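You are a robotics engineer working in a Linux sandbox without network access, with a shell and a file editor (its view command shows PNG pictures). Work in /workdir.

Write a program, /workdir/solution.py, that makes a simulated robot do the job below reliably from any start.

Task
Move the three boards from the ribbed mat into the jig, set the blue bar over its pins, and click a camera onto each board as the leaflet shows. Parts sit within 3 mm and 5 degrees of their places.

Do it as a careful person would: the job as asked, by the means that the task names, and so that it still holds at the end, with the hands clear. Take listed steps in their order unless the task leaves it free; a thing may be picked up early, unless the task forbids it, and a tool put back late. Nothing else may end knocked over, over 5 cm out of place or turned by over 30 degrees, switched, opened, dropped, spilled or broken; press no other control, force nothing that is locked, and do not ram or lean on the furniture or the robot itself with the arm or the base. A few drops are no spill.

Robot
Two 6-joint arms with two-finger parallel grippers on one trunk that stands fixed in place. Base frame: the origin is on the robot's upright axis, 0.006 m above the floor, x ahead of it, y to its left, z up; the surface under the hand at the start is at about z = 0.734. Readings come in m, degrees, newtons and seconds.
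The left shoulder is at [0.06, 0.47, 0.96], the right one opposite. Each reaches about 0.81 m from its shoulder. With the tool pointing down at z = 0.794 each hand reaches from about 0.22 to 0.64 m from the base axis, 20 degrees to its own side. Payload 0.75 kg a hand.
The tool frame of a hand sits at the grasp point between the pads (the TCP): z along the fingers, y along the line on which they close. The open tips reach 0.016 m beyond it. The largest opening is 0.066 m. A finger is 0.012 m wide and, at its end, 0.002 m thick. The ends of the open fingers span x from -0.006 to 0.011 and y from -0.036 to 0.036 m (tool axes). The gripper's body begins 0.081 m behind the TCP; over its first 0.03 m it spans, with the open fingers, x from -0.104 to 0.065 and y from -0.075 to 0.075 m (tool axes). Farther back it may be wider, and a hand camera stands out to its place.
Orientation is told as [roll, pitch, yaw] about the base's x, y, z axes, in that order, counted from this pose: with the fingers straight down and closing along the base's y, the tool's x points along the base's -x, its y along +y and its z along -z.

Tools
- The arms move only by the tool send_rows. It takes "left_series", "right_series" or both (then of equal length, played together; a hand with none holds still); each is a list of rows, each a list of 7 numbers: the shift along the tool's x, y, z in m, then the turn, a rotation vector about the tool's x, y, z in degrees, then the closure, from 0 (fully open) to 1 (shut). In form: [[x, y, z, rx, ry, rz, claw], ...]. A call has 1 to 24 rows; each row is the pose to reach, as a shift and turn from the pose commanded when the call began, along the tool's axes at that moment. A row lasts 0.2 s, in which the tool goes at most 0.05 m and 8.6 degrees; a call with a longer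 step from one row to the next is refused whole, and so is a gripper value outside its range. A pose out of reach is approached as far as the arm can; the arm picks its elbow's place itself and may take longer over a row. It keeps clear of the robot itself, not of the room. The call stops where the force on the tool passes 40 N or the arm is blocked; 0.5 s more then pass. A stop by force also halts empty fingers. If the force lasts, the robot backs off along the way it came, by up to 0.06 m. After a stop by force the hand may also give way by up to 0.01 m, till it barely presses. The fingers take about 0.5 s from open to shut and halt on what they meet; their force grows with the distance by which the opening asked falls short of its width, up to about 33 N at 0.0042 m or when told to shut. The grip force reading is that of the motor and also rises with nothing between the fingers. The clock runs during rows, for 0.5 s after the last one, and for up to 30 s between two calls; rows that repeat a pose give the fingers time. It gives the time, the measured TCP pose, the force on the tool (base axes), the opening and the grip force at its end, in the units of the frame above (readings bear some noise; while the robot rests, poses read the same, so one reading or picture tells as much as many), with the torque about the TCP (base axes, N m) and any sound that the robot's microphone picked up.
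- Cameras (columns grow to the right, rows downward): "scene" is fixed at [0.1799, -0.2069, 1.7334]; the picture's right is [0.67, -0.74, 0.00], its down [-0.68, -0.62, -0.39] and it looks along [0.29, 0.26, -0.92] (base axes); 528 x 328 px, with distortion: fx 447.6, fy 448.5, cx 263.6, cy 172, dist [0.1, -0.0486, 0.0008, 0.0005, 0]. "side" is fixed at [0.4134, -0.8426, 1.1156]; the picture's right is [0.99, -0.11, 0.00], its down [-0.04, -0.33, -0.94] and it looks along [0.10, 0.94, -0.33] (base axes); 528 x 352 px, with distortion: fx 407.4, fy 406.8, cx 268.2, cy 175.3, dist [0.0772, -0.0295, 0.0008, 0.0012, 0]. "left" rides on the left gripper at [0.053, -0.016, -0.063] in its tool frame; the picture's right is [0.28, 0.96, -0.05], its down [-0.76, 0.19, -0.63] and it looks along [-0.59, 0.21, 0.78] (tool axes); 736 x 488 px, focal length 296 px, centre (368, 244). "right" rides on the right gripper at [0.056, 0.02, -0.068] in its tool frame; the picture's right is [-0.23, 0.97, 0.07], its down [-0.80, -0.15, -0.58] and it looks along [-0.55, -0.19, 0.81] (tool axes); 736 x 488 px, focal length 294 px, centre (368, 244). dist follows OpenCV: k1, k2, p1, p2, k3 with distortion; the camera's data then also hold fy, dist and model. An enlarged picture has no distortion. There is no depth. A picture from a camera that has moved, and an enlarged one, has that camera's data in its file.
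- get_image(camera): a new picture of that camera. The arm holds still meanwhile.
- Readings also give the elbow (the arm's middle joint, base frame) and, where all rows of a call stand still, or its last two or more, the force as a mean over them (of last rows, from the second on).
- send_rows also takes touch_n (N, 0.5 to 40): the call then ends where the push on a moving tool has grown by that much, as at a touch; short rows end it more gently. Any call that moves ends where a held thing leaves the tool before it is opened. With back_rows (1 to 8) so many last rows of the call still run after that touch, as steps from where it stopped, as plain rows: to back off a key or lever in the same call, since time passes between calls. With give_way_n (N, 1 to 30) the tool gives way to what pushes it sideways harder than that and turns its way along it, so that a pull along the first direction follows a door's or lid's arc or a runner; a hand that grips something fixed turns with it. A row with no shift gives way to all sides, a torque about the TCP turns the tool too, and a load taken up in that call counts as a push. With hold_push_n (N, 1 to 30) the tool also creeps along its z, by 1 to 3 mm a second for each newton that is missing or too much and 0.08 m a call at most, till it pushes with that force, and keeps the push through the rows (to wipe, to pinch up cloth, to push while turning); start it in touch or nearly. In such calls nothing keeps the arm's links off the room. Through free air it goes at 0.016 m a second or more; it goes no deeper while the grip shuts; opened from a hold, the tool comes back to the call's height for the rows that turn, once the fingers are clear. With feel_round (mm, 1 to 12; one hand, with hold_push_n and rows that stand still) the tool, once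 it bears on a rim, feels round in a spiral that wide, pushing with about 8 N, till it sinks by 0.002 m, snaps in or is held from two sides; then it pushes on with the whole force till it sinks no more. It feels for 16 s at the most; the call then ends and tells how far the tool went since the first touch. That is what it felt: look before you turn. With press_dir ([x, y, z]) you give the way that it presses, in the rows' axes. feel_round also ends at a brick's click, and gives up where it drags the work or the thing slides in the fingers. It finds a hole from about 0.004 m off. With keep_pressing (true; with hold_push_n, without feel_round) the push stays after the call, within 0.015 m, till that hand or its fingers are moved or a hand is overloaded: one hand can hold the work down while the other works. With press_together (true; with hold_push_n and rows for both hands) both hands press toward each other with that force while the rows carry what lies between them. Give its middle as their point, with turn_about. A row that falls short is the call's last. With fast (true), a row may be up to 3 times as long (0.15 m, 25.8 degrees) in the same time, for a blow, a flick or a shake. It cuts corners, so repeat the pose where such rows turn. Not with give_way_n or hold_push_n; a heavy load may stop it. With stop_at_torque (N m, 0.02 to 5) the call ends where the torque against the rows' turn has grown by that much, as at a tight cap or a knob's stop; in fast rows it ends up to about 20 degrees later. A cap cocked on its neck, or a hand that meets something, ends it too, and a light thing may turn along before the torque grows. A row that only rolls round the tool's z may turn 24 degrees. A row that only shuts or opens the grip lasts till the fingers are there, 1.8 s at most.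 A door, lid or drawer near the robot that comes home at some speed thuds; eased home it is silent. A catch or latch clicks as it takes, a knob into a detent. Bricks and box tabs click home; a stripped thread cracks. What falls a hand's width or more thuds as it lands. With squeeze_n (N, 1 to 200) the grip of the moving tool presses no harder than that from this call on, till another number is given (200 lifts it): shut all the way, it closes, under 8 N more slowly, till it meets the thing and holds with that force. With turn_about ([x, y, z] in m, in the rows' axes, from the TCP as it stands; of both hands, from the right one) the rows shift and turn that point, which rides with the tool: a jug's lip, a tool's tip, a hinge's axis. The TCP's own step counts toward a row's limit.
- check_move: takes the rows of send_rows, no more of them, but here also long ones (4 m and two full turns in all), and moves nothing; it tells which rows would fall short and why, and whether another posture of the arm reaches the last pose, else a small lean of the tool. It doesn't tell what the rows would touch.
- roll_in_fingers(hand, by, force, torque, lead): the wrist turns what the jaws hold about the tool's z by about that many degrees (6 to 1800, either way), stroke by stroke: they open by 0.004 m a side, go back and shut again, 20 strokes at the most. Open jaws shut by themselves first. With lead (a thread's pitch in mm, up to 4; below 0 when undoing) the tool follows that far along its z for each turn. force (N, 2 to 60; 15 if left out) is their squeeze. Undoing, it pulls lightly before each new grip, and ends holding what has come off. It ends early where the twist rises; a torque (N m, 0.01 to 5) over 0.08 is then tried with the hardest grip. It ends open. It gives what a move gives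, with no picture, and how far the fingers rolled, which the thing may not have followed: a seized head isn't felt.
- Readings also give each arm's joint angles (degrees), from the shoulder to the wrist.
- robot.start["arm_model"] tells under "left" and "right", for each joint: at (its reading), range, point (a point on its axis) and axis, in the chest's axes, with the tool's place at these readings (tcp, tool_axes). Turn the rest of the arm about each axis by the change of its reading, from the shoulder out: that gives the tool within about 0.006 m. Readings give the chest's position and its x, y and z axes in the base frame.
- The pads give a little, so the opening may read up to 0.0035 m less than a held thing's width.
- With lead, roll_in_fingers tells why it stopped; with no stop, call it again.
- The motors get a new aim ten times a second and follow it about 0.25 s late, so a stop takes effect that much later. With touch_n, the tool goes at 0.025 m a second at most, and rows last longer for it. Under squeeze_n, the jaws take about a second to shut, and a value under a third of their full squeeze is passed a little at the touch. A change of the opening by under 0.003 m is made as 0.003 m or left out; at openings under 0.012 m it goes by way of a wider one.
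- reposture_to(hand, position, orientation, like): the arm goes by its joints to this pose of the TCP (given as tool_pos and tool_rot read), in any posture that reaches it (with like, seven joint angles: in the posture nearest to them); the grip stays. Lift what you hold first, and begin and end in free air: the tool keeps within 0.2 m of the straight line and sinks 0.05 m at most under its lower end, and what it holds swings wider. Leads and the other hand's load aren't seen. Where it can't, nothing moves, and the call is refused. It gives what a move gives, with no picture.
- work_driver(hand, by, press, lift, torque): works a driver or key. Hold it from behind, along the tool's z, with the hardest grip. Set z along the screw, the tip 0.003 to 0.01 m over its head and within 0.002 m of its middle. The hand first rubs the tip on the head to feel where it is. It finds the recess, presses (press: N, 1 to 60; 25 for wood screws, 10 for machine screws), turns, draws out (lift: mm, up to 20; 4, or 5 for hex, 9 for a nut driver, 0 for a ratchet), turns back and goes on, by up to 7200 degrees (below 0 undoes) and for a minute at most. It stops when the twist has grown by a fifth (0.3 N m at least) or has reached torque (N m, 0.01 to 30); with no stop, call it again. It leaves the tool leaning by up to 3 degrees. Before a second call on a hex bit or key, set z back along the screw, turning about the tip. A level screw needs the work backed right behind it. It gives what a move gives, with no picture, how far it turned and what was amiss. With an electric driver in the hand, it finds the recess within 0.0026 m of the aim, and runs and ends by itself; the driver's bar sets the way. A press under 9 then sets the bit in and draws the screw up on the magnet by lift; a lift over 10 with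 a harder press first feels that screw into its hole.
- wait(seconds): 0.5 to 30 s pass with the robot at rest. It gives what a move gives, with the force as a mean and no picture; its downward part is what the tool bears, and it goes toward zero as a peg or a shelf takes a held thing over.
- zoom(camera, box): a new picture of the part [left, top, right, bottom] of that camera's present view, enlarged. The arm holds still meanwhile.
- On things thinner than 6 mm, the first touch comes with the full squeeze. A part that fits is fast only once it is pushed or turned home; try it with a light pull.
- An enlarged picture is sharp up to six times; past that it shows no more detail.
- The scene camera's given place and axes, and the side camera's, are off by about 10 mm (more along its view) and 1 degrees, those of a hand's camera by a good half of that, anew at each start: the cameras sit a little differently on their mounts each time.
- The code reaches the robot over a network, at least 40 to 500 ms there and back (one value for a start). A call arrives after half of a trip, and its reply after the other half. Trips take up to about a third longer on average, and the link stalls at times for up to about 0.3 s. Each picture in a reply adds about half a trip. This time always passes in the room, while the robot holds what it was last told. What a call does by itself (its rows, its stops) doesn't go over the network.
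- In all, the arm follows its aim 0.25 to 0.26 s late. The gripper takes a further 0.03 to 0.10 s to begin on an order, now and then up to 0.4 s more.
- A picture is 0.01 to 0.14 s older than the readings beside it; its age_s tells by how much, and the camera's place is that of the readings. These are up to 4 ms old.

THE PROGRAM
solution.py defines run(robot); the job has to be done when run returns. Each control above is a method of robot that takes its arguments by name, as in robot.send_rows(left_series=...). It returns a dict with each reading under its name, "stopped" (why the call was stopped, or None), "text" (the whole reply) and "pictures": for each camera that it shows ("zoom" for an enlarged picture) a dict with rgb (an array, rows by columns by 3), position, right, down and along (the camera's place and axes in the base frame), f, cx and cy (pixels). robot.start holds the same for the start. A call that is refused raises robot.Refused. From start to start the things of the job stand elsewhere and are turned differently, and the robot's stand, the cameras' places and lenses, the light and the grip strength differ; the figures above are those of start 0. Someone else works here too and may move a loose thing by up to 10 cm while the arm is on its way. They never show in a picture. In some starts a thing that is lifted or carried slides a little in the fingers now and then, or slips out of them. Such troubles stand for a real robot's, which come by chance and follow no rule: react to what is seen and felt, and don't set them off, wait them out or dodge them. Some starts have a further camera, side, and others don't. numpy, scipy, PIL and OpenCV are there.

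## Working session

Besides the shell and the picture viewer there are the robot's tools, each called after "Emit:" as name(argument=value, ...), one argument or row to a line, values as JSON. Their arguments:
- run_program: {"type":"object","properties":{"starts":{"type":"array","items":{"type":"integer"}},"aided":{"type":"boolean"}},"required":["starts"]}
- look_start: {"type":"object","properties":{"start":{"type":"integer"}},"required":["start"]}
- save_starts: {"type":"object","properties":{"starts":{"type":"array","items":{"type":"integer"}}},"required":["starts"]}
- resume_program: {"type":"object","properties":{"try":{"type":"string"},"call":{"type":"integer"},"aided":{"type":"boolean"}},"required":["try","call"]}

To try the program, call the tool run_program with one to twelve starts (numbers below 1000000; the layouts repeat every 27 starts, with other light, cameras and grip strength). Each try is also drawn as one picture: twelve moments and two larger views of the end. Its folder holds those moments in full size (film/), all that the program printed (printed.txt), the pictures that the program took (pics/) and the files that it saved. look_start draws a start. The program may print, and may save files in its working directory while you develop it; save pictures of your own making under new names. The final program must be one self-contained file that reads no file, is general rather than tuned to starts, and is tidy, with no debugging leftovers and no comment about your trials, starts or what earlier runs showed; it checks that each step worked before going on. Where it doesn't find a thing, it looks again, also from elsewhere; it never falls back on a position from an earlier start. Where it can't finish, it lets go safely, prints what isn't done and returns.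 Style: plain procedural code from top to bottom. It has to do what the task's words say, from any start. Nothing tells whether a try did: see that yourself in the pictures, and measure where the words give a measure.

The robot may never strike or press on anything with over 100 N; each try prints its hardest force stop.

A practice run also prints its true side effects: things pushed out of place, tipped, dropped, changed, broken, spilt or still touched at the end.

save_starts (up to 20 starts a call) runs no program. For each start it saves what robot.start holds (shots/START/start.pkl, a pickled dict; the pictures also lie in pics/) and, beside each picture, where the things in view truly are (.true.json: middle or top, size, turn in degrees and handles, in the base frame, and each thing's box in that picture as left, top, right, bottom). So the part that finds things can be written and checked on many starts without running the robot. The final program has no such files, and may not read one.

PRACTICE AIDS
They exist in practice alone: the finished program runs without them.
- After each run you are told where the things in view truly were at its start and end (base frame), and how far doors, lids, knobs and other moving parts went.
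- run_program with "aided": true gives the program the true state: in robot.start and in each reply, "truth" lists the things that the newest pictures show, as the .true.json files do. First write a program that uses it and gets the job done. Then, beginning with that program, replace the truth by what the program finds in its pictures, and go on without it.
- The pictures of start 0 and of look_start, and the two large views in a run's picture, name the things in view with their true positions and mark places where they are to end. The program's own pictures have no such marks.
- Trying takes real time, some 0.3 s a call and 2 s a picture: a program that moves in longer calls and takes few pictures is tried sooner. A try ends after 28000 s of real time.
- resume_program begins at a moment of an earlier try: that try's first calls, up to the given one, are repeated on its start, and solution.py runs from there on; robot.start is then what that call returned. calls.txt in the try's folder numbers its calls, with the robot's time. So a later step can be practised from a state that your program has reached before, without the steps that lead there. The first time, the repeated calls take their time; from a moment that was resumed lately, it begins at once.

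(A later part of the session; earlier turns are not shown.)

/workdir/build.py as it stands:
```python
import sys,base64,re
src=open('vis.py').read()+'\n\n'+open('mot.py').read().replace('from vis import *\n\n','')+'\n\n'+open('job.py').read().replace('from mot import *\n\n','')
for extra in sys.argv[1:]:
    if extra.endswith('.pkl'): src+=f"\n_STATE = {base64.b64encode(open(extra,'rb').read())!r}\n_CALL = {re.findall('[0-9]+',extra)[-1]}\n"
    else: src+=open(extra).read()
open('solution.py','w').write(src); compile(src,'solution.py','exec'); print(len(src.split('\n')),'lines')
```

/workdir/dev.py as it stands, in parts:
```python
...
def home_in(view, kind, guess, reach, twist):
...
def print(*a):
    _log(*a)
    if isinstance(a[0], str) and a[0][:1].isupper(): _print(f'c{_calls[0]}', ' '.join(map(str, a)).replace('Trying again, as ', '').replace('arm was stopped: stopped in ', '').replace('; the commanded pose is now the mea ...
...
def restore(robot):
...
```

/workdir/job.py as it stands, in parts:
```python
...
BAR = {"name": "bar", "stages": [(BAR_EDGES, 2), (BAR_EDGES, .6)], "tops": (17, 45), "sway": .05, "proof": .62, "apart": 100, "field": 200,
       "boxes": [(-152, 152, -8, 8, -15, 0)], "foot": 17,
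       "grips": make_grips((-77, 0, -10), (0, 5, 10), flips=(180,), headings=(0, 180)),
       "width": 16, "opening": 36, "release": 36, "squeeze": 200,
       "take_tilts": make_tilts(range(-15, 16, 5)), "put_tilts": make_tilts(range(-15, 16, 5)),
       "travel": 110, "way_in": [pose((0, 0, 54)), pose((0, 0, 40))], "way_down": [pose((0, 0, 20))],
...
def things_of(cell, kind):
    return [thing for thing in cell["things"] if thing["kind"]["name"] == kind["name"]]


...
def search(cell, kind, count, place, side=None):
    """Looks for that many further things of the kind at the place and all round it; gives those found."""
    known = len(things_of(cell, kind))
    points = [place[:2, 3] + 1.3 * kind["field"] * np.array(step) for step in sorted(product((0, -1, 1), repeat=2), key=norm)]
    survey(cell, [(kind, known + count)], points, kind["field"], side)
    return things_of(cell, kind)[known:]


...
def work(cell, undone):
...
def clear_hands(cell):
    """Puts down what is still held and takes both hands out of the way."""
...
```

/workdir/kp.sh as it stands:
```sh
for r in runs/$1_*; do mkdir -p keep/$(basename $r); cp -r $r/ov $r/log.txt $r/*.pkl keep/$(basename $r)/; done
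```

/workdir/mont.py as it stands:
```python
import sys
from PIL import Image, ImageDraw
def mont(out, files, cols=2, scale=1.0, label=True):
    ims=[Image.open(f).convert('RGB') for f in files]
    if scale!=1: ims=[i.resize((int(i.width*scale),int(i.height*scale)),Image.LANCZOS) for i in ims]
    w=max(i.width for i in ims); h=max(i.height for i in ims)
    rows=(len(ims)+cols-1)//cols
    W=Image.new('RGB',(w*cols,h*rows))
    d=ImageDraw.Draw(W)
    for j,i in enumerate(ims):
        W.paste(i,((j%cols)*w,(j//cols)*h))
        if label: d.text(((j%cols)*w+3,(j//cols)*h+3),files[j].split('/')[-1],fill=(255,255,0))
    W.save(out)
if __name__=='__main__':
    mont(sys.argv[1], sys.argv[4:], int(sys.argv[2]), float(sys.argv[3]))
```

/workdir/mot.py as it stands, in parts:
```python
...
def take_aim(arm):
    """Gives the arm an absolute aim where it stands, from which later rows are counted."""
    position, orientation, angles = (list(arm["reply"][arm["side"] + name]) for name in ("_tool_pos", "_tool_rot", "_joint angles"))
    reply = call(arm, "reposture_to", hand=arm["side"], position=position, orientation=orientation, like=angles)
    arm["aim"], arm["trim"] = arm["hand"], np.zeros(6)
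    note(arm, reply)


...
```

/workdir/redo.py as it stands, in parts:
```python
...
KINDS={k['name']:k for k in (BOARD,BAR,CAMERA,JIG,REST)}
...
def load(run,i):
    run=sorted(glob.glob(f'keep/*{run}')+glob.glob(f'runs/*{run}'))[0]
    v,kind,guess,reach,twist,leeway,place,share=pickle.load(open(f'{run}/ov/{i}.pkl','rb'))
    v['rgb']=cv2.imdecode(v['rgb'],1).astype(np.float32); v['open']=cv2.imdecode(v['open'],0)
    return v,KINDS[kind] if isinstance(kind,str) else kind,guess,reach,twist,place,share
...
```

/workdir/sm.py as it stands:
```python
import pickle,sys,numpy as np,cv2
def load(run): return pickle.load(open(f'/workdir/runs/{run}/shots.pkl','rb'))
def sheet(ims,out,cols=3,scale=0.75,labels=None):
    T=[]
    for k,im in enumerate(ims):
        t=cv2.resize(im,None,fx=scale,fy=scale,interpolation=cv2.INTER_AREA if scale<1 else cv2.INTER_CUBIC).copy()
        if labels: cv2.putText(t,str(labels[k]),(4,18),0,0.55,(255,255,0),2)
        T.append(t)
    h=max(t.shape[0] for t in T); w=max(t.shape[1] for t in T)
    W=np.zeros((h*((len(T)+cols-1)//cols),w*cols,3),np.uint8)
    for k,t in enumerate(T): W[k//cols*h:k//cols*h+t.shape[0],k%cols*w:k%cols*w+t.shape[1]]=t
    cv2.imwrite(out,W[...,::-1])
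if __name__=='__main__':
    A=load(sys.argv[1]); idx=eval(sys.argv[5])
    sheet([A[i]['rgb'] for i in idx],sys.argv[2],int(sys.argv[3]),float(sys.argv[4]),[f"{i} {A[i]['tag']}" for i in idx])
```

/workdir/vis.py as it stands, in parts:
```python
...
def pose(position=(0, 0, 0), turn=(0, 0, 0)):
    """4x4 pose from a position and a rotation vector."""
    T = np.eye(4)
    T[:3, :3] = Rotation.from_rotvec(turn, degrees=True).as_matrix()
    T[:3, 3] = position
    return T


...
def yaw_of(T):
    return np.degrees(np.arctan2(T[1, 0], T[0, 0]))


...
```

```bash
cd /workdir && cat > t.py <<'E'
from redo import *
import re
zs=[]
for d in sorted(glob.glob('keep/0[345]*')):
    f=sorted(glob.glob(d+'/state*.pkl'),key=lambda s:int(re.findall(r'\d+',s)[-1]))
    if not f or int(re.findall(r'\d+',f[0])[-1])>90: continue
    c=pickle.load(open(f[0],'rb'))
    z=[t['place'][2,3]-KINDS[t['kind']]['tops'][0]-740 for t in c['things']]; zs+=z
print(np.percentile(zs,[0,2,10,50,90,98,100]))
for i in (1,2,3,4,5,12,13,15,16,18,19,56,57,58):
    v,kind,guess,reach,twist,place,share=load('061_start11',i)
    p,q=home_in(v,kind,guess,(45,10),twist); print(i,kind['width'],'righted' in kind,f'{share:.2f}>{q:.2f}',p[:3,3],round(yaw_of(p)), guess[0][2,3].round())
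E
python t.py; (python reg.py 0 058,052 'approach|on_seat|bring_over|discover' > /tmp/r0.txt 2>&1 &  python reg.py 1 058,052 'approach|on_seat|bring_over|discover' > /tmp/r1.txt 2>&1; wait); cat /tmp/r0.txt /tmp/r1.txt
```

```text
[-19.1 -16.3 -10.2  -0.1   8.9  20.8  25. ]
1 16 False 0.75>0.41 [ 277.8 -150.9  762.1] -124 763.0
2 12 True 0.69>0.96 [ 274.9 -159.4  758.9] 55 763.0
3 16 True 0.23>0.23 [ 292.9 -123.2  779.1] -124 763.0
4 16 False 0.35>0.41 [ 278.  -151.2  761.9] -124 763.0
5 12 True 0.68>0.96 [ 275.2 -159.9  757.5] 56 763.0
12 16 False 0.75>0.42 [ 277.4 -154.   761.1] 56 762.0
13 12 True 0.63>0.96 [ 275.8 -161.5  755.5] 56 762.0
15 16 False 0.35>0.41 [ 278.6 -151.5  761.1] -124 762.0
16 12 True 0.62>0.93 [ 274.2 -162.2  758.4] 56 762.0
18 16 False 0.09>0.50 [ 281.6 -143.8  770.2] -124 770.0
19 12 True 0.65>0.92 [ 285.7 -139.5  765.2] 56 770.0
56 16 False 0.43>0.43 [485.1 -76.8 783.6] -100 779.0
57 12 True 0.67>0.67 [487.2 -77.2 783.3] -100 779.0
58 16 True 0.32>0.32 [470.4 -76.5 789.4] -101 779.0
052_31 4 board discover 0.38>0.83 [ 11.4  -7.5 -13.6] [ 3.1 -3.1  2.4]
052_40 5 bar discover 1.00>1.00 [ 4.   0.1 -0.1] [-0.  0.  0.]
052_51 4 bar discover 0.76>0.74 [ 0.  0. -0.] [  -0.    0. -180.]
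052_51 41 board discover 0.42>0.90 [-1.7  0.6  3.3] [-3.5  0.6 -1.4]
052_51 59 board discover 0.47>0.91 [-1.8  0.7  3.4] [-3.5  1.3 -1.8]
052_51 115 board discover 0.26>0.81 [-26.   24.1  29.3] [-4.   6.1 -2.4]
052_51 211 camera approach 0.99>0.87 [0. 0. 0.] [-0.  0. -0.]
052_51 222 jig bring_over 0.21>0.67 [  4.4   9.9 -22.9] [ 6.7 -3.2  2.3]
052_51 234 jig on_seat 0.47>0.50 [ 6.3 -1.   5. ] [-1.3 -3.6 -0.6]
052_51 251 board on_seat 0.40>0.75 [1.9 0.6 5.7] [-0.5 -0.6  1. ]
052_51 271 camera on_seat 0.49>1.00 [ 2.9 -1.3 14.8] [  0.5 -12.    0.2]
052_51 276 board approach 0.28>0.84 [-0.8 -3.3 -2.3] [-1.4  0.1  3. ]
052_51 279 board approach 0.28>0.84 [-0.  -3.8  0.9] [-0.5 -0.2  3.1]
052_51 282 board approach 0.26>0.84 [-0.1 -3.7  0.7] [-0.9  0.   3.2]
052_51 285 board approach 0.27>0.84 [-0.1 -3.8  0.8] [-0.9 -0.3  3.1]
052_51 288 board approach 0.27>0.84 [-1.1 -3.5 -1.9] [-1.  -0.9  3.4]
052_51 291 board approach 0.27>0.84 [-1.1 -3.5 -2. ] [-0.4 -1.   3.4]
052_51 294 board approach 0.28>0.84 [-0.  -3.8  1. ] [-0.6 -0.6  3.1]
052_51 297 board approach 0.27>0.83 [-0.8 -3.3 -2.3] [-0.9 -0.2  3.1]
052_51 315 board approach 0.36>0.73 [-0.5  4.5 -1.5] [ 2.2  0.3 -1.6]
052_51 317 board approach 0.54>0.74 [-1.   0.1 -2.3] [ 0.7  0.1 -0.4]
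052_51 318 board approach 0.34>0.76 [ 0.   4.6 -0.1] [ 1.5  0.4 -1. ]
052_51 321 board approach 0.33>0.77 [-0.4  4.3 -1. ] [ 2.5  0.5 -1.8]
058_11 5 bar discover 0.74>0.74 [1.9 0.2 0.4] [  0.8  -0.  179.7]
058_11 86 bar discover 0.44>0.44 [-6.4 -0.2  0.8] [ -5.7  -0.1 179.2]
058_11 88 bar discover 0.47>0.44 [-8.7  0.1 -0.4] [ -2.8   0.  179.6]
058_11 89 bar discover 0.50>0.50 [ 0.1  0.  -0. ] [  -0.   -0. -180.]
058_11 90 bar discover 0.49>0.51 [22.6  3.6 18.4] [-0.   1.6 -0.3]
058_11 91 bar discover 0.47>0.47 [ 0.  0. -0.] [ -0.  -0. 180.]
058_11 92 bar discover 0.51>0.51 [0.1 0.  0.1] [   0.    0. -180.]
058_11 94 bar discover 0.48>0.48 [ 3.3 -1.  -4.8] [-0.  -4.6  0.9]
058_17 198 board on_seat 0.85>0.75 [-0. -0. -0.] [-0.   0.1 -0. ]
058_19 4 bar discover 0.73>0.73 [-0. -0. -0.] [  0.  -0. 180.]
058_19 110 bar approach 0.72>0.73 [-0.8 -0.2  4.2] [-5.  -2.3 -0.2]
058_19 117 bar approach 0.64>0.64 [3.3 0.1 0.7] [ 0.   1.5 -0.2]
058_19 120 bar approach 0.71>0.72 [1.6 0.2 3.6] [ 5.   2.7 -0.2]
058_19 122 bar approach 0.64>0.67 [3.7 0.1 0.5] [-0.1  1.5 -0.2]
058_19 127 bar approach 0.64>0.65 [-2.5 -0.2  1.6] [ 0.  -1.7 -0.2]
058_19 130 bar discover 0.66>0.66 [-0. -0. -0.] [   0.    0. -180.]
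058_19 131 bar approach 0.70>0.72 [ -8.8   0.4 -11.1] [-0.1 -0.4 -0. ]
058_19 135 bar discover 0.65>0.71 [-6.6  1.5 -3.8] [ 0.  -2.1 -0.8]
058_19 136 bar approach 0.72>0.71 [-3.5 -0.3 -2.6] [-5.2 -3.6  0.2]
058_19 140 bar discover 0.70>0.70 [ 0. -0. -0.] [  0.  -0. 180.]
058_19 141 bar approach 0.72>0.72 [-12.   -0.    2.1] [-0.1 -9.6 -0.3]
058_19 151 bar discover 0.63>0.63 [ 0.  0. -0.] [  -0.   -0. -180.]
058_19 156 bar discover 0.63>0.63 [0. 0. 0.] [  0.   0. 180.]
877 looks 357
052_30 4 bar discover 0.89>0.90 [ 5.3 -0.2  0.9] [-0.   1.4  0.2]
052_30 35 jig bring_over 0.54>0.64 [0.1 0.2 0.1] [-0.1 -0.2  0.2]
052_42 112 bar discover 0.50>0.85 [-14.1  -5.8  12.3] [ 0.  -0.8 -0.5]
052_42 122 bar discover 0.45>0.65 [ 8.8  5.7 12.1] [   1.8   -0.  -179.6]
052_42 147 camera approach 0.37>0.46 [ -1.5 -15.   -9.3] [-1.5  5.7 -9.9]
837 looks 410
```

```bash
cd /workdir; cat > x.py <<'E'
def _run(robot):
    cell = restore(robot); bar = things_of(cell, BAR)[0]; bar.pop('grip'); arm = cell['arms']['right']; take_aim(arm)
    cell['things'] = [t for t in cell['things'] if t is not bar]
    search(cell, BAR, 1, pose((330, -120, 0)), 'right')
    work(cell, ["the bar", "camera 1", "camera 2", "camera 3"]); clear_hands(cell)
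E
python build.py dev.py keep/058_start11/state224.pkl x.py
```

```text
1479 lines
```

Emit:
resume_program(
  try="058_start11",
  call=231,
)

```text
start 11: the program ran to its end; ended at 1427 s after 418 calls; force stops 0; side effects: none; picture: runs/062_start11/film.png
truly, at the start (base frame, m): terminal board middle [0.495, 0.341, 0.766], turned 73.0 degrees; terminal board middle [0.471, 0.247, 0.766], turned 100.0 degrees; terminal board middle [0.466, 0.154, 0.766], turned -87.0 degrees; hold-down bar middle [0.342, -0.108, 0.755], turned 53.0 degrees; scanner camera module middle [0.429, -0.277, 0.764], turned -118.0 degrees; scanner camera module middle [0.422, -0.324, 0.764], turned -114.0 degrees; scanner camera module middle [0.483, -0.285, 0.764], turned -98.0 degrees; scanner camera module middle [0.476, -0.334, 0.764], turned -108.0 degrees; module rest middle [0.453, -0.305, 0.754], turned -95.0 degrees; second receipt printer middle [0.376, 0.232, 0.77], turned to -12.9 degrees (shut 0.0, open 40.0); third receipt printer middle [0.561, 0.158, 0.778], turned to -0.0 degrees (shut 0.0, open 40.0); ribbed foam mat middle [0.503, 0.242, 0.753], turned -99.0 degrees; first receipt printer middle [0.403, 0.37, 0.77], turned to -12.9 degrees (shut 0.0, open 40.0)
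truly, at the end (base frame, m): terminal board middle [0.533, 0.033, 0.77], turned -94.0 degrees; terminal board middle [0.527, -0.059, 0.77], turned -94.0 degrees; terminal board middle [0.52, -0.151, 0.77], turned -94.0 degrees; hold-down bar middle [0.479, -0.055, 0.78], turned 86.0 degrees; scanner camera module middle [0.573, 0.023, 0.774], turned -95.0 degrees; scanner camera module middle [0.566, -0.069, 0.774], turned -94.0 degrees; scanner camera module middle [0.559, -0.161, 0.774], turned -95.0 degrees; scanner camera module middle [0.477, -0.333, 0.764], turned -109.0 degrees; module rest middle [0.454, -0.303, 0.754], turned -97.0 degrees; ribbed foam mat middle [0.503, 0.242, 0.753], turned -99.0 degrees
truly, parts that move: second receipt printer turns from 0 (shut) to 40 (open) degrees: -12.9 at the start, -12.9 to -0 on the way, -0 at the end; third receipt printer turns from 0 (shut) to 40 (open) degrees: -0 at the start, -0 to 0.3 on the way, -0 at the end; first receipt printer turns from 0 (shut) to 40 (open) degrees: -12.9 at the start, -12.9 to -0 on the way, -0 at the end
c370 the bar is not seen on its seat
c576 the jig was not seen where it was expected
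c587 the jig was not seen where it was expected
real 673 cpu 137
```

```bash
cd /workdir && sh kp.sh 062; cat runs/062_start11/log.txt | cut -c1-150 | tr -s ' ' | grep -E "^plan|^Trying|^==|^check|^tilt" ; cat runs/062_start11/log.txt | cut -c1-150 | tr -s ' ' | sed -n '/set_in/,/c372/p' | grep -v "jig \|bring_over"
```

```text
== state 232 bar cpu 3
plan bar [ 274.7 -159.5 759.1] cost 0.2 right lean -10 normal 
plan bar [385.3 14.9 886.8] cost 9.5 left lean -1 flip ('spot', [350.0, 50.0, 758.0], 105)
plan bar [347.6 51.5 764.8] cost 0.5 right lean 10 flip 
== state 285 set_in cpu 7
tilt [0. 0. 0.] gripforce 33.0 corner [-52.1 0. -10.1]
check bar [-23. 2.2 14.5] [-0.1 4.8 -0.4]
Trying again, as the bar is not seen on its seat
plan bar [461.2 -74.2 795.4] cost 0.5 right lean -10 normal 
== state 395 set_in cpu 26
tilt [0. 0. 0.] gripforce 32.4 corner [79.6 -0.1 -8.8]
check bar [-1.6 0.2 1.4] [ 0.2 -0.7 0.2]
== state 441 camera cpu 35
plan camera [ 420. -325.6 755.7] cost 10.5 right lean 15 flip ('spot', [390.0, -25.0, 741.0], -15)
plan camera [ 430.4 -279.5 756.4] cost 10.5 right lean 15 flip ('spot', [390.0, -25.0, 741.0], -15)
plan camera [ 475. -339.7 750.7] cost 10.6 right lean 15 flip ('spot', [370.0, -25.0, 741.0], 0)
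plan camera [ 485.4 -288.7 752.1] cost 10.6 right lean 15 flip ('spot', [370.0, -25.0, 741.0], 0)
plan camera [390.1 -26.3 743.7] cost 6.9 left lean 40 flip 
== state 480 click_on cpu 67
tilt [-1.5 0. 0. ] gripforce 32.5 corner [-0.9 -0. -0.6]
check camera [0. 0.3 0.1] [-0.1 -0. -0.2]
check board [-0.2 0.1 -0.2] [-0.1 -0. 0.4]
== state 511 camera cpu 80
plan camera [ 420. -325.6 755.7] cost 3.0 right lean 35 flip 
plan camera [ 475. -339.7 750.7] cost 3.1 right lean 35 flip 
plan camera [ 485.4 -288.7 752.1] cost 3.0 right lean 35 flip 
== state 527 click_on cpu 84
tilt [ 0. 0. -0.] gripforce 33.3 corner [-1.7 0. 0.9]
check camera [-0.5 -0.1 -0.3] [ 0.3 -0.1 -0.3]
check board [-0.8 -0.1 -0. ] [-0.1 0.3 0. ]
== state 555 camera cpu 97
plan camera [ 475. -339.7 750.7] cost 1.0 right lean 15 flip 
plan camera [ 485.4 -288.7 752.1] cost 0.9 right lean 20 flip 
== state 570 click_on cpu 100
Trying again, as the jig was not seen where it was expected
plan camera [ 563.1 -169.3 827.5] cost 6.7 right lean 20 flip 
== state 578 click_on cpu 109
tilt [0. 0. 0.] gripforce 33.6 corner [-2. -0. 2.]
Trying again, as the jig was not seen where it was expected
plan camera [ 558.6 -170.6 826.9] cost 9.2 right lean 20 flip ('spot', [390.0, 0.0, 741.0], 15)
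plan camera [390.3 -0.5 741.8] cost 1.2 right lean 20 flip 
== state 611 click_on cpu 123
tilt [0. 0. 0.] gripforce 33.3 corner [-2.9 0. 1.5]
check camera [ 0.1 -0.1 0. ] [-0.1 0.4 -0.5]
check board [-0.6 -0.5 -0.2] [-0.1 -0.6 -0.2]
== state 285 set_in cpu 7
 #23 c288 bar check_hold r(5, 1.2) q0.92 d[ 0.6 -0.2 -1. ] [-0. -0.5 -0.2]
 #25 c292 bar check_hold r(5, 1.2) q0.85 d[ 0.6 -0.1 -0.3] [-0. 0.2 -0.1]
 #27 c295 bar check_hold r(5, 1.2) q0.88 d[ 0.6 -0.1 -0. ] [ 0. 0.2 -0. ]
tilt [0. 0. 0.] gripforce 33.0 corner [-52.1 0. -10.1]
 nudge c297 [ 0.3 0.7 -7.8] miss [ 0.1 0.2 -0.7] spare [49.9] F[-2.5, -1.4, -1.5] w15.3
 #29 c298 bar check_hold r(5, 1.2) q0.92 d[-4.2 -0.1 -0. ] [ 0. 0.1 -0. ]
hover bar [ 0.3 0.1 31. ] [0.1 0.5 0.2]
 nudge c300 [-0.1 -0.2 -3.4] miss [-0.4 -0.1 -0.5] spare [49.] F[-3.9, -2.4, -1.5] w15.3
 #31 c301 bar check_hold r(5, 1.2) q0.92 d[-5.4 -0. -0. ] [-0. -0. -0.]
hover bar [-0.2 0.1 26.7] [ 0.3 0.6 -0.1]
 nudge c303 [ 0.3 0.3 -8. ] miss [1.3 0.3 4.4] spare [48.3] F[-3.0, -3.2, 1.9] w15.3
 press c304 5 moved [0.3 0. 0. ] F[-1.7, -0.5, 5.0] q[56.9 55. ] w15.3
 rattle c305 2.0 moved [-0.1 0.1 -0.1]
 #33 c306 bar check_hold r(5, 1.2) q0.88 d[ 0.6 -0.2 0.8] [ 0. 0. -0.1]
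press_home bar [ 0.8 -1.2 23.9] [-0.2 0.3 -0.3]
 nudge c308 [-1.5 -0.3 -8. ] miss [2. 1.6 8. ] spare [47.9] F[-5.6, -3.8, 6.7] w15.3
 press c309 5 moved [ 0. -0.1 0.1] F[-1.7, -2.4, 5.8] q[57. 54.9] w15.3
 rattle c310 3.0 moved [ 0.3 -0.1 -0.2]
 #35 c311 bar check_hold r(5, 1.2) q0.75 d[ 0.6 -0.2 -0.2] [-0. 0.5 -0.2]
press_home bar [ 1.8 -2.1 24. ] [-0.2 0.5 -0.2]
 nudge c313 [-2.2 -1.4 -8. ] miss [3.1 2.1 7.8] spare [47.8] F[-2.8, -2.9, 6.4] w15.3
 press c314 5 moved [0. 0. 0.1] F[-2.5, -2.1, 6.6] q[57.1 54.8] w15.3
 rattle c315 3.0 moved [ 0.5 0.1 -0.3]
 #37 c316 bar check_hold r(5, 1.2) q0.87 d[ 1.2 -0.2 -0.4] [-0. 0. -0.1]
press_home bar [ 2.7 -3. 23.8] [-0.4 0.3 -0. ]
 nudge c321 [ -1.8 0.3 -25.3] miss [2. 1.5 3.3] spare [48.] F[-0.9, 0.4, -0.4] w15.3
 nudge c322 [-2. -1.5 -3.3] miss [0.6 0. 0.3] spare [47.6] F[-2.4, -1.6, -0.8] w15.3
 #39 c323 bar check_hold r(5, 1.2) q0.90 d[ 0.6 -0.1 -0.2] [-0. 0.3 -0. ]
hover bar [ 3.2 -3.3 31.2] [ 0.6 1.2 -0.2]
 nudge c325 [-3. 1.4 -4.1] miss [-0.3 0. -0.9] spare [46.5] F[-1.8, -1.8, -1.5] w15.3
 #41 c326 bar check_hold r(5, 1.2) q0.92 d[ 0.6 0. -0.2] [0. 0.1 0. ]
hover bar [ 4.4 0.3 25.7] [1.5 1. 0.1]
 nudge c328 [ 0.4 -0.3 -8. ] miss [0.5 0.9 5.4] spare [45.8] F[-3.5, -2.5, 4.9] w15.3
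 press c329 6 moved [ 0.1 -0.2 -0.1] F[1.1, 0.9, 11.5] q[58.1 52.8] w15.3
 rattle c330 2.4 moved [ 0.2 0.1 -0.1]
 #43 c331 bar check_hold r(5, 1.2) q0.92 d[0. 0.2 0.2] [ 0. -0. 0.2]
press_home bar [ 5. -0.6 23.2] [1.4 0.9 0.2]
 nudge c333 [-0.8 -0.8 -8. ] miss [1.7 1.9 7.9] spare [45.3] F[-2.3, -1.0, 6.7] w15.3
 press c334 6 moved [ 0.2 -0.1 -0.1] F[1.9, 1.8, 10.3] q[58.3 52.6] w15.3
 rattle c335 3.6 moved [-0. -0.1 -0.1]
 #45 c336 bar check_hold r(5, 1.2) q0.92 d[-0. 0.3 0.2] [ 0. -0. 0.4]
press_home bar [ 5.9 -1.9 23.3] [1.4 0.6 0.2]
 nudge c338 [-1.9 -1.8 -8. ] miss [2.1 2.1 8. ] spare [44.8] F[-4.2, -4.0, 6.4] w15.4
 press c339 6 moved [ 0.1 -0.2 -0.1] F[1.5, 0.1, 11.9] q[58.5 52.2] w15.4
 rattle c340 3.6 moved [ 0.3 -0.4 -0.1]
 #47 c341 bar check_hold r(5, 1.2) q0.88 d[1.2 0.1 0.3] [0. 0. 0.1]
press_home bar [ 5.8 -2.8 23.3] [ 1.8 0.8 -0.1]
 nudge c347 [ -1.4 -11. -24.3] miss [0.4 1.2 1.2] spare [44.8] F[0.8, 0.8, -0.8] w15.3
 #49 c348 bar check_hold r(5, 1.2) q0.90 d[ 0.6 0. -0. ] [-0. -0. 0.1]
hover bar [-2.9 -3.3 29.7] [ 2.4 3.9 -0.5]
 nudge c350 [-2.6 -0.1 -5. ] miss [-1. -1.9 -2.1] spare [43.1] F[-4.5, -2.3, -1.3] w15.3
 nudge c351 [1. 1.9 2.1] miss [0.9 0.7 0.9] spare [43.5] F[2.3, 2.3, -3.0] w15.3
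 nudge c352 [-0.9 -0.7 -0.9] miss [-0.4 -0.8 -0.5] spare [43.5] F[-3.4, -2.4, -0.6] w15.3
 nudge c353 [0.4 0.8 0. ] miss [1.3 0.4 0. ] spare [43.3] F[0.6, 0.0, 0.6] w15.3
 nudge c354 [-1.3 -0.4 0. ] miss [1. 0.2 0. ] spare [43.4] F[-0.4, -0.8, -0.5] w15.3
 nudge c355 [-1. -0.2 0. ] miss [1. 0.2 0. ] spare [43.4] F[0.3, -0.4, -0.9] w15.3
 nudge c356 [-1. -0.2 0. ] miss [ 0.3 -0.2 -0.9] spare [43.4] F[1.2, 1.1, -1.1] w15.3
 #51 c357 bar check_hold r(5, 1.2) q0.93 d[-1.2 0. -0. ] [-0. 0.2 0.1]
hover bar [-3.5 -1. 23. ] [ 3.1 4.4 -0.2]
 nudge c359 [-0.3 0.3 -8. ] miss [-2.3 -0.8 0. ] spare [41.6] F[-4.2, -1.8, 0.4] w15.3
 nudge c360 [ 2.3 0.8 -8. ] miss [-0.9 -0.1 6.4] spare [41.4] F[-5.5, -5.2, 7.2] w15.3
 press c361 7 moved [-0. -0.2 -0. ] F[-1.0, -1.5, 9.7] q[60.4 49.7] w15.3
 rattle c362 2.8 moved [-0.1 0. -0.1]
 #53 c363 bar check_hold r(5, 1.2) q0.90 d[ 1.2 0.1 -0.4] [ 0. 0.2 -0. ]
press_home bar [-3.3 0.4 12.9] [ 3.9 4.6 -0.5]
 out c367 moved [ 0.3 1.6 32.8] w36.3
 #55 c369 bar on_seat r16 q0.81 d[-21.8 5.1 14.5] [ 0. 4.6 -0.1]
check bar [-23. 2.2 14.5] [-0.1 4.8 -0.4]
Trying again, as the bar is not seen on its seat
 #57 c376 bar discover r(45, 10) q0.88 d[-2.4 -1.3 3.3] [ 0. -2.2 -0.8]
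 #58 c377 bar12 discover r(45, 10) q0.46 d[-11.1 5.8 -8.5] [0.3 2.1 0.8]
 #59 c378 bar16 discover r(45, 10) q0.46 d[-2.3 -1.2 2.9] [ -3.5 -0.7 179.2]
plan bar [461.2 -74.2 795.4] cost 0.5 right lean -10 normal 
 #60 c381 bar approach r32 q0.87 d[-0.4 15.3 4.1] [-0. -1. -1.8]
 #61 c383 bar approach r8 q0.90 d[-0.2 1.7 1.3] [-0. 0.4 0. ]
 #62 c385 bar approach r4 q0.81 d[0.2 2.5 0.3] [-0. -0.1 -0.2]
 nudge c386 [ 2.3 -1.4 -6.4] miss [-0.4 1.6 0.3] spare [61.6] F[-0.4, -0.5, 0.8] w36.0
 nudge c387 [ 0.4 -1.6 -0.3] miss [-0.1 0.1 -0.5] spare [61.4] F[-0.9, -0.8, 0.1] w36.0
 #63 c388 bar approach r2 q0.85 d[-0.1 0.2 -0. ] [-0. 0. 0.]
 nudge c389 [ 0.3 -0.7 -8.4] miss [0.6 1. 1.4] spare [59.8] F[-0.6, -0.1, 1.6] w36.0
 nudge c390 [-0.6 -1. -1.4] miss [0.4 0.7 1.2] spare [59.8] F[-0.7, 0.3, 1.7] w36.0
 #64 c391 bar grasp r3 q0.78 d[0.3 0.8 0.1] [-0. 0. -0.]
 #65 c393 bar check_hold r(5, 1.2) q0.90 d[0.6 0.6 0.1] [ 0. 0.4 -0.2]
 #66 c395 bar check_hold r(5, 1.2) q0.87 d[-0.6 0.2 0.2] [-0. 0.2 0.1]
== state 395 set_in cpu 26
 #67 c398 bar check_hold r(5, 1.2) q0.92 d[0.6 0.4 0.2] [-0. 0.3 -0.1]
 #69 c402 bar check_hold r(5, 1.2) q0.82 d[-0.6 0.3 -0.1] [-0. -0. -0.2]
 #71 c405 bar check_hold r(5, 1.2) q0.90 d[-0.6 0.4 -0.1] [-0. -0.1 -0.2]
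tilt [0. 0. 0.] gripforce 32.4 corner [79.6 -0.1 -8.8]
 nudge c407 [ 0.8 1. -7.4] miss [-1.2 -0.8 -2.2] spare [57.1] F[-2.6, -2.1, -1.1] w15.4
 nudge c408 [1.2 0.8 2.2] miss [-0. -0.2 -0.7] spare [57.4] F[1.0, 1.9, -3.3] w15.4
 #73 c409 bar check_hold r(5, 1.2) q0.93 d[-0.6 0.3 -0.2] [ 0. -0.1 -0.2]
hover bar [-0.1 -0. 31. ] [-0.3 -0.3 0. ]
 nudge c411 [-0. -0. -3.4] miss [2.2 1.3 3.2] spare [57.2] F[1.1, -0.2, -0.2] w15.4
 nudge c412 [-2.2 -1.3 -3.2] miss [-1.2 -0.5 -1.3] spare [56.3] F[-3.1, -1.0, -1.6] w15.4
 nudge c413 [1.2 0.5 0. ] miss [-0.8 -0.3 -1.8] spare [55.9] F[-2.2, -1.5, -0.7] w15.4
 nudge c414 [0.8 0.3 3.1] miss [0.9 0.7 0.3] spare [56.4] F[1.3, 2.0, -2.9] w15.4
 nudge c415 [-0.9 -0.7 -0.3] miss [-1.4 -1. -0.7] spare [56.2] F[-3.8, -2.5, -0.3] w15.4
 nudge c416 [1.4 1. 0. ] miss [0.1 1.1 0.4] spare [56.3] F[-1.4, -0.2, -1.8] w15.4
 nudge c417 [-0.1 -1.1 0. ] miss [ 0.4 0.2 -0.3] spare [56.2] F[-1.9, -1.4, -0.3] w15.4
 #75 c418 bar check_hold r(5, 1.2) q0.93 d[0.6 0.4 0. ] [ 0. 0.3 -0.3]
hover bar [ 0.1 0.1 26.6] [-0.4 -0.2 -0. ]
 nudge c420 [-0.1 0.1 -8. ] miss [0.6 0.7 1.8] spare [54.9] F[-1.9, -1.2, 0.4] w15.4
 nudge c421 [-0.6 -0.7 -8. ] miss [0.9 1.8 2.8] spare [53.7] F[-1.3, 0.0, -0.8] w15.4
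 nudge c422 [-0.9 -1.8 -8. ] miss [0.7 2.2 1.8] spare [52.5] F[-2.0, 0.0, 0.3] w15.4
 nudge c423 [-0.7 -2.2 -9.8] miss [0.7 2.2 3.6] spare [51.2] F[-1.6, -1.5, 1.3] w15.4
 press c424 5 moved [-0.1 -0.2 -1.2] F[-0.8, -0.5, 5.2] q[55.5 61.9] w15.4
 rattle c425 2.0 moved [-0.2 0. -0.1]
 #77 c426 bar check_hold r(5, 1.2) q0.93 d[ 0.6 0.2 -0.1] [ 0. 0.3 -0.3]
press_home bar [-2.3 0.2 1.3] [-0.5 -0. -0.1]
 out c430 moved [ 2.4 2.4 34.6] w36.3
 #79 c432 bar on_seat r16 q0.86 d[-2.7 -3.1 1.2] [-0. -0.7 0.4]
check bar [-1.6 0.2 1.4] [ 0.2 -0.7 0.2]
 #81 c438 camera discover r2.5 q0.96 d[-0.2 -0.1 0.2] [ 0.1 0.7 -0.3]
 #82 c439 camera discover r2.5 q0.88 d[-0.3 -0.4 0.9] [ 0.7 0.2 -0.3]
 #83 c440 camera discover r2.5 q0.98 d[-0.2 -0.1 0. ] [ 0.1 1.5 -0.5]
 #84 c441 camera discover r2.5 q0.96 d[-0.2 -0.1 0.1] [0.6 1.6 0.3]
== state 441 camera cpu 35
plan camera [ 420. -325.6 755.7] cost 10.5 right lean 15 flip ('spot', [390.0, -25.0, 741.0], -15)
plan camera [ 430.4 -279.5 756.4] cost 10.5 right lean 15 flip ('spot', [390.0, -25.0, 741.0], -15)
plan camera [ 475. -339.7 750.7] cost 10.6 right lean 15 flip ('spot', [370.0, -25.0, 741.0], 0)
plan camera [ 485.4 -288.7 752.1] cost 10.6 right lean 15 flip ('spot', [370.0, -25.0, 741.0], 0)
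 #85 c444 camera approach r32 q1.00 d[ 1.6 -7.2 0.6] [-0.4 2.5 0.1]
 #86 c446 camera approach r8 q1.00 d[3.3 1. 1.7] [-0.5 0.8 -0.1]
 #87 c448 camera approach r4 q1.00 d[0.8 0.4 0.6] [-0. -0.1 -0.1]
 nudge c449 [-1.6 0.3 -7.1] miss [0.2 0.1 0.2] spare [57.7] F[0.0, 0.4, -0.2] w17.3
 #88 c450 camera approach r2 q1.00 d[ 0.6 -0. 0.2] [-0.2 -0. -0.1]
 nudge c451 [-0.1 -0.2 -9. ] miss [-0.2 0.9 -0.2] spare [55.4] F[-1.3, -1.2, 1.3] w17.3
 #89 c452 camera grasp r3 q0.88 d[0.5 0. 0.2] [-0.1 -0.1 -0.1]
 nudge c457 [ 0. 0. -5.] miss [0.1 0.3 0.2] spare [37.8] F[0.5, 0.1, 1.5] w7.2
 nudge c458 [-0.1 -0.3 -5. ] miss [-0.1 0.3 0.3] spare [36.9] F[-1.0, -1.3, 1.9] w7.2
 nudge c459 [ 0.1 -0.3 -5. ] miss [0.2 0.4 1.9] spare [36.1] F[-1.7, -2.2, 2.2] w7.2
 nudge c460 [-0.2 -0.4 -5. ] miss [0.5 0.5 3.9] spare [35.8] F[-2.5, -5.0, 6.6] w7.2
 out c463 moved [ 0.6 0.8 30.5] w15.2
plan camera [390.1 -26.3 743.7] cost 6.9 left lean 40 flip 
 #90 c469 camera approach r32 q0.90 d[-2.4 16.9 1.6] [0.3 0.2 7.8]
 #91 c471 camera approach r8 q0.90 d[ 1.1 -0. 1.3] [-0.9 -0.6 -0.1]
 #92 c473 camera approach r4 q0.91 d[0.3 0.3 0.4] [-0.5 -0.2 -0.1]
 nudge c474 [ 2.5 0.3 -4. ] miss [-0.9 0.8 -1.7] spare [40.9] F[-0.7, 1.2, 1.2] w16.9
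 #93 c475 camera approach r2 q0.89 d[-0. 0. 0.1] [-0.2 -0.1 -0.1]
 nudge c476 [ 0.9 -0.9 -7.2] miss [ 0.9 -0.9 1.1] spare [38.8] F[-0.1, -0.6, 0.8] w16.9
 nudge c477 [-0.9 0.9 -1.1] miss [ 0. 0.4 -0.6] spare [38.6] F[0.0, 3.2, 1.5] w16.9
 #94 c478 camera grasp r3 q0.86 d[0.2 0. 0.2] [-0.1 -0.3 0. ]
 #95 c480 camera check_hold r(5, 1.2) q0.84 d[0.1 0. 0.7] [-0.3 -0.1 0.1]
== state 480 click_on cpu 67
 #96 c483 camera check_hold r(5, 1.2) q0.84 d[-0. 0. -0.1] [-0. 0.1 0.1]
 #98 c487 camera check_hold r(5, 1.2) q0.88 d[-0. 0. -0.] [ 0.2 -0. 0. ]
 #100 c490 camera check_hold r(5, 1.2) q0.93 d[-0. 0. 0.] [0.1 0. 0.1]
tilt [-1.5 0. 0. ] gripforce 32.5 corner [-0.9 -0. -0.6]
 nudge c492 [ 2.1 -0.7 -5.1] miss [ 0.4 -1. -0.9] spare [12.6] F[0.7, -0.8, 1.3] w7.2
 nudge c493 [-0.4 1. 0. ] miss [ 0.4 -0.8 -0.3] spare [12.6] F[-0.7, 2.5, 1.1] w7.2
 #102 c494 camera check_hold r(5, 1.2) q0.93 d[0. 0. 0.] [ 0. -0. 0.1]
hover camera [ 0.4 -0.4 5.9] [-1.7 -0.6 -0.1]
 nudge c496 [-0.4 0.4 -6.4] miss [0.4 0.8 1.8] spare [11.7] F[-3.5, 4.5, 3.5] w7.2
 press c497 2 moved [0.1 0.2 0. ] F[1.6, -1.6, 4.7] q[75.1 34.7] w7.2
 #104 c498 camera check_hold r(5, 1.2) q0.93 d[-0. 0. -0.] [0. 0.1 0.1]
press_home camera [0.5 0.6 1.5] [-1.2 -0.8 -0. ]
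 press c500 8 moved [-0.9 0.7 0.2] F[0.3, -1.4, 9.7] q[74.9 35.1] w7.2
 !! 501 ['heard: snap'] None
 press c501 13 moved [-0.1 0.1 -0.5] F[7.8, -6.5, 12.8] q[75. 35.2] w7.2
 out c504 moved [-8.4 1.6 -0.1] w10.2
 out c505 moved [ 0.5 -0.8 29.4] w10.2
 #106 c507 camera on_seat r16 q1.00 d[-0.2 -0.1 -0. ] [-0.2 0.1 -0.1]
check camera [0. 0.3 0.1] [-0.1 -0. -0.2]
 #108 c510 board on_seat r16 q0.83 d[-0. 0.1 0.1] [-0. -0. 0.3]
check board [-0.2 0.1 -0.2] [-0.1 -0. 0.4]
== state 511 camera cpu 80
plan camera [ 420. -325.6 755.7] cost 3.0 right lean 35 flip 
plan camera [ 475. -339.7 750.7] cost 3.1 right lean 35 flip 
plan camera [ 485.4 -288.7 752.1] cost 3.0 right lean 35 flip 
 #110 c517 camera approach r32 q1.00 d[ 11.3 -10.7 0.5] [-0. 0.7 -2.4]
 #111 c519 camera approach r8 q0.91 d[3.3 1.9 3. ] [-0.3 0.2 -0.2]
 #112 c521 camera approach r4 q0.88 d[0.8 0.5 0.6] [ 0. -0.1 0.1]
 nudge c522 [-0.3 -0. -6.1] miss [-0.4 -1.3 -0.3] spare [44.7] F[-0.1, -0.7, 2.0] w17.2
 #113 c523 camera approach r2 q0.85 d[ 0.5 -0.2 0.3] [-0.3 0.1 -0.1]
 nudge c524 [ 0.6 0.9 -8.4] miss [0.3 0.8 1.1] spare [42.6] F[-1.0, -0.2, 1.4] w17.2
 nudge c525 [-0.3 -0.8 -1.1] miss [0. 0.9 0.6] spare [42.6] F[0.0, -0.1, 0.9] w17.2
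 #114 c526 camera grasp r3 q0.82 d[ 0.5 -0.1 0.6] [-0.2 -0.1 -0.1]
== state 527 click_on cpu 84
tilt [ 0. 0. -0.] gripforce 33.3 corner [-1.7 0. 0.9]
 nudge c536 [ 1.7 0.4 -3.4] miss [-1. -1.2 -3.2] spare [20.5] F[-3.4, -3.2, 0.8] w7.2
 nudge c538 [1. 1.2 3.2] miss [0.2 1.3 0.7] spare [20.8] F[0.8, 2.2, -2.5] w7.2
 nudge c539 [-0.2 -1.3 -0.7] miss [ 0.4 -0.1 -0.6] spare [20.5] F[-2.5, -2.0, 0.8] w7.2
hover camera [ 0.2 -0.2 6.7] [-0.1 0.4 -0.2]
 nudge c541 [-0.2 0.2 -7.2] miss [0.1 0. 1.3] spare [19.3] F[-4.2, -4.3, 3.1] w7.2
 press c542 2 moved [ 0.3 -0.2 -0.2] F[0.8, 1.0, 8.2] q[71.3 39.2] w7.2
press_home camera [0.4 0.4 0.4] [-0.2 0.1 -0.1]
 press c544 8 moved [-0.2 -0.6 -0.1] F[-0.4, -0.4, 11.3] q[71.3 39.3] w7.2
 !! 545 ['heard: snap'] None
 press c545 13 moved [-0.5 -0.4 -1.3] F[1.8, 1.6, 12.3] q[71.4 39.5] w7.2
 out c548 moved [-7.6 0.5 -0.2] w10.2
 out c549 moved [ 1. 1.2 32.7] w10.2
 #120 c551 camera on_seat r16 q0.96 d[-2.9 0.4 -1.4] [ 0.2 0.5 -0. ]
check camera [-0.5 -0.1 -0.3] [ 0.3 -0.1 -0.3]
 #122 c554 board on_seat r16 q0.79 d[-0.4 0. -0.5] [-0. -0.2 -0.1]
check board [-0.8 -0.1 -0. ] [-0.1 0.3 0. ]
== state 555 camera cpu 97
plan camera [ 475. -339.7 750.7] cost 1.0 right lean 15 flip 
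plan camera [ 485.4 -288.7 752.1] cost 0.9 right lean 20 flip 
 #124 c558 camera approach r32 q1.00 d[-0.1 -2.8 3.9] [ 0.4 2.5 -1.4]
 #125 c560 camera approach r8 q1.00 d[ 2.9 -0.1 1.9] [-0. 0.6 -0. ]
 #126 c562 camera approach r4 q0.91 d[ 1.2 -0.9 0.5] [-0.1 -0.2 -0.1]
 nudge c563 [-1.4 -0.5 -6. ] miss [2.9 1.5 1.4] spare [43.9] F[0.0, 0.7, 0.0] w17.3
 nudge c564 [-2.9 -1.5 -1.4] miss [-1.4 -0.6 -2.1] spare [45.7] F[-1.4, -1.4, 1.0] w17.3
 #127 c565 camera approach r2 q1.00 d[ 0.4 -0.2 0.1] [-0.1 0.2 -0. ]
 nudge c566 [ 1.3 0.5 -6.6] miss [-2.1 -0.4 -1.1] spare [44.] F[-1.5, -1.4, 1.4] w17.3
 nudge c567 [2.1 0.4 1.1] miss [-1.9 -0.4 -1.9] spare [43.8] F[-2.5, -1.1, 1.5] w17.3
 nudge c568 [1.9 0.4 1.9] miss [1.3 0.2 0.9] spare [43.] F[1.8, 0.6, -1.7] w17.3
 #128 c569 camera grasp r3 q0.98 d[ 0.2 -0.4 0.1] [-0.1 -0.1 -0. ]
== state 570 click_on cpu 100
plan camera [ 563.1 -169.3 827.5] cost 6.7 right lean 20 flip 
== state 578 click_on cpu 109
tilt [0. 0. 0.] gripforce 33.6 corner [-2. -0. 2.]
 nudge c586 [-0.3 -0.6 -8.6] miss [-0.4 -0.4 -1.5] spare [40.5] F[-2.7, -1.2, 0.9] w7.2
plan camera [ 558.6 -170.6 826.9] cost 9.2 right lean 20 flip ('spot', [390.0, 0.0, 741.0], 15)
 nudge c592 [ 0. 0. -5.] miss [-0.6 -1.1 -2.4] spare [42.] F[-2.4, -3.4, 0.6] w7.2
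 nudge c593 [ 0.6 1.1 -5. ] miss [-0. 0.3 0.8] spare [41.] F[-0.2, -0.7, 0.8] w7.2
 nudge c594 [ 0. -0.3 -5. ] miss [-0.7 -1. -0.5] spare [40.] F[-1.2, -3.6, 0.7] w7.2
 nudge c595 [ 0.7 1. -5. ] miss [-0. -0.7 3.8] spare [39.5] F[-4.2, -6.7, 7.3] w7.2
 out c598 moved [ 0.6 0.5 29.7] w15.2
plan camera [390.3 -0.5 741.8] cost 1.2 right lean 20 flip 
 #135 c601 camera approach r32 q0.90 d[-6.8 3. 2.6] [0.6 0.5 0.5]
 #136 c603 camera approach r8 q0.99 d[ 4. -2.3 -1.3] [ 0.4 1.6 -0.2]
 #137 c605 camera approach r4 q1.00 d[ 1.3 0.3 -0.1] [-0.1 0.8 -0. ]
 nudge c606 [-0.6 2. -7.4] miss [-0.5 -0.7 -0.6] spare [42.] F[-1.8, -2.4, 0.4] w12.9
 #138 c607 camera approach r2 q0.98 d[ 0.3 -0.2 0. ] [ 0. 0.2 -0.1]
 nudge c608 [ 0.4 0.6 -8.3] miss [0.7 1.6 1.8] spare [40.3] F[-0.9, -1.4, 0.8] w12.9
 nudge c609 [-0.7 -1.6 -1.8] miss [-0.3 1.4 0.2] spare [40.1] F[-0.8, -0.5, 1.0] w12.9
 #139 c610 camera grasp r3 q0.99 d[ 0.6 -0.2 0.1] [-0.2 0.1 -0. ]
== state 611 click_on cpu 123
tilt [0. 0. 0.] gripforce 33.3 corner [-2.9 0. 1.5]
 nudge c620 [-0.1 -1. -7.1] miss [0.7 0.7 0.3] spare [42.3] F[-3.0, -1.2, 0.5] w7.2
 nudge c621 [-0.7 -0.7 -0.3] miss [-1. -0.7 -2. ] spare [41.9] F[-1.6, -1.3, 1.4] w7.2
 nudge c622 [1. 0.7 2. ] miss [ 0.2 0.2 -0.4] spare [42.1] F[1.0, 1.1, -2.4] w7.2
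hover camera [1.3 0.6 6.8] [-0.2 0.6 0.7]
 nudge c625 [-1.4 -0.4 -7.3] miss [0.7 0.6 2. ] spare [41.2] F[-1.2, -0.4, 0.8] w7.2
 press c626 2 moved [-0.6 -1.1 -1.1] F[-1.1, -0.8, 3.6] q[60.5 55.9] w7.2
press_home camera [-0.8 -0.3 0.1] [-0.1 1. -0.3]
 press c628 8 moved [ 0.3 -0.3 -0.3] F[2.6, 2.0, 11.0] q[60.6 55.9] w7.2
 !! 629 ['heard: snap'] None
 press c629 13 moved [ 0.2 -0.7 -1.3] F[3.3, 2.0, 12.1] q[60.7 56. ] w7.2
 out c632 moved [-8.4 -0.2 -1. ] w10.2
 out c633 moved [ 0.7 -0.5 30.1] w10.2
 #145 c635 camera on_seat r16 q0.96 d[-2.1 -0.1 -1.1] [ 0.2 1. -0.4]
check camera [ 0.1 -0.1 0. ] [-0.1 0.4 -0.5]
 #147 c638 board on_seat r16 q0.74 d[ 0. -0.1 0.1] [-0.2 -0.2 0. ]
check board [-0.6 -0.5 -0.2] [-0.1 -0.6 -0.2]
```

```bash
cd /workdir && grep -E "#(1[5-9]|2[0-3]|129|13[0-4]|14[0-4]) " runs/062_start11/log.txt | cut -c1-110 | tr -s ' '; python mont.py v/a.png 3 0.6 runs/062_start11/ov/{17,18,19,21,22,55,129,132,133}.jpg
```

```text
 #15 c258 bar grasp r3 q0.90 d[ 0.7 -0.4 -0. ] [-0. -0.2 -0. ]
 #16 c260 bar check_hold r(5, 1.2) q0.88 d[-0.4 -0.4 0.3] [-0. -0.2 -0.8]
 #17 c275 bar approach r32 q0.91 d[-9.1 3.4 5.4] [ 0.1 1.3 -5.7]
 #18 c277 bar approach r8 q0.89 d[-1.9 -3.6 -2.5] [-0. 0.2 -0.4]
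 #19 c279 bar approach r4 q0.85 d[ 0.6 -2.2 -0.4] [ 0. -0.1 -0.1]
 #20 c281 bar approach r2 q0.85 d[ 0.3 -1. -0.2] [ 0. -0.1 -0.1]
 #21 c283 bar grasp r3 q0.84 d[-0.3 -0.4 -0.4] [-0. -0. 0.]
 #22 c285 bar check_hold r(5, 1.2) q0.88 d[ 1.2 -0.5 -0.6] [-0. -0.2 -0.1]
 #23 c288 bar check_hold r(5, 1.2) q0.92 d[ 0.6 -0.2 -1. ] [-0. -0.5 -0.2]
 #129 c573 jig bring_over r32 q0.56 d[-0.4 6.3 6.5] [ 0.4 -0.2 0.4]
 #130 c576 jig bring_over r14 q0.39 d[ 2.4 -1.1 0.2] [-0. 0.3 -0.3]
 #131 c580 jig bring_over r42 q0.57 d[-3.2 -0.6 -2. ] [-0.2 0.4 0.4]
 #132 c583 jig bring_over r14 q0.43 d[ 5.8 -1.1 2. ] [ 0.1 -0.4 -0.8]
 #133 c585 jig bring_over r8 q0.42 d[ 0.9 -0. 0.3] [ 0.2 -0.1 0.1]
 #134 c587 jig hover r2 q0.39 d[ 0.6 -0.6 -0.1] [-0.1 -0.2 -0.4]
 #140 c614 jig bring_over r32 q0.55 d[-3.4 1.5 -0.4] [-0.2 0.2 0.3]
 #141 c617 jig bring_over r14 q0.43 d[ 2.4 -1.9 -0.2] [ 0. 0.1 -0.2]
 #142 c619 jig bring_over r8 q0.42 d[ 1.2 -0.5 0.2] [-0. -0.1 -0.1]
 #143 c623 jig hover r2 q0.42 d[ 0.5 -0.4 -0.3] [-0. -0.4 -0.6]
 #144 c627 jig press_home r3 q0.47 d[ 0.9 -0.4 0.3] [-0. 0. 0.2]
```

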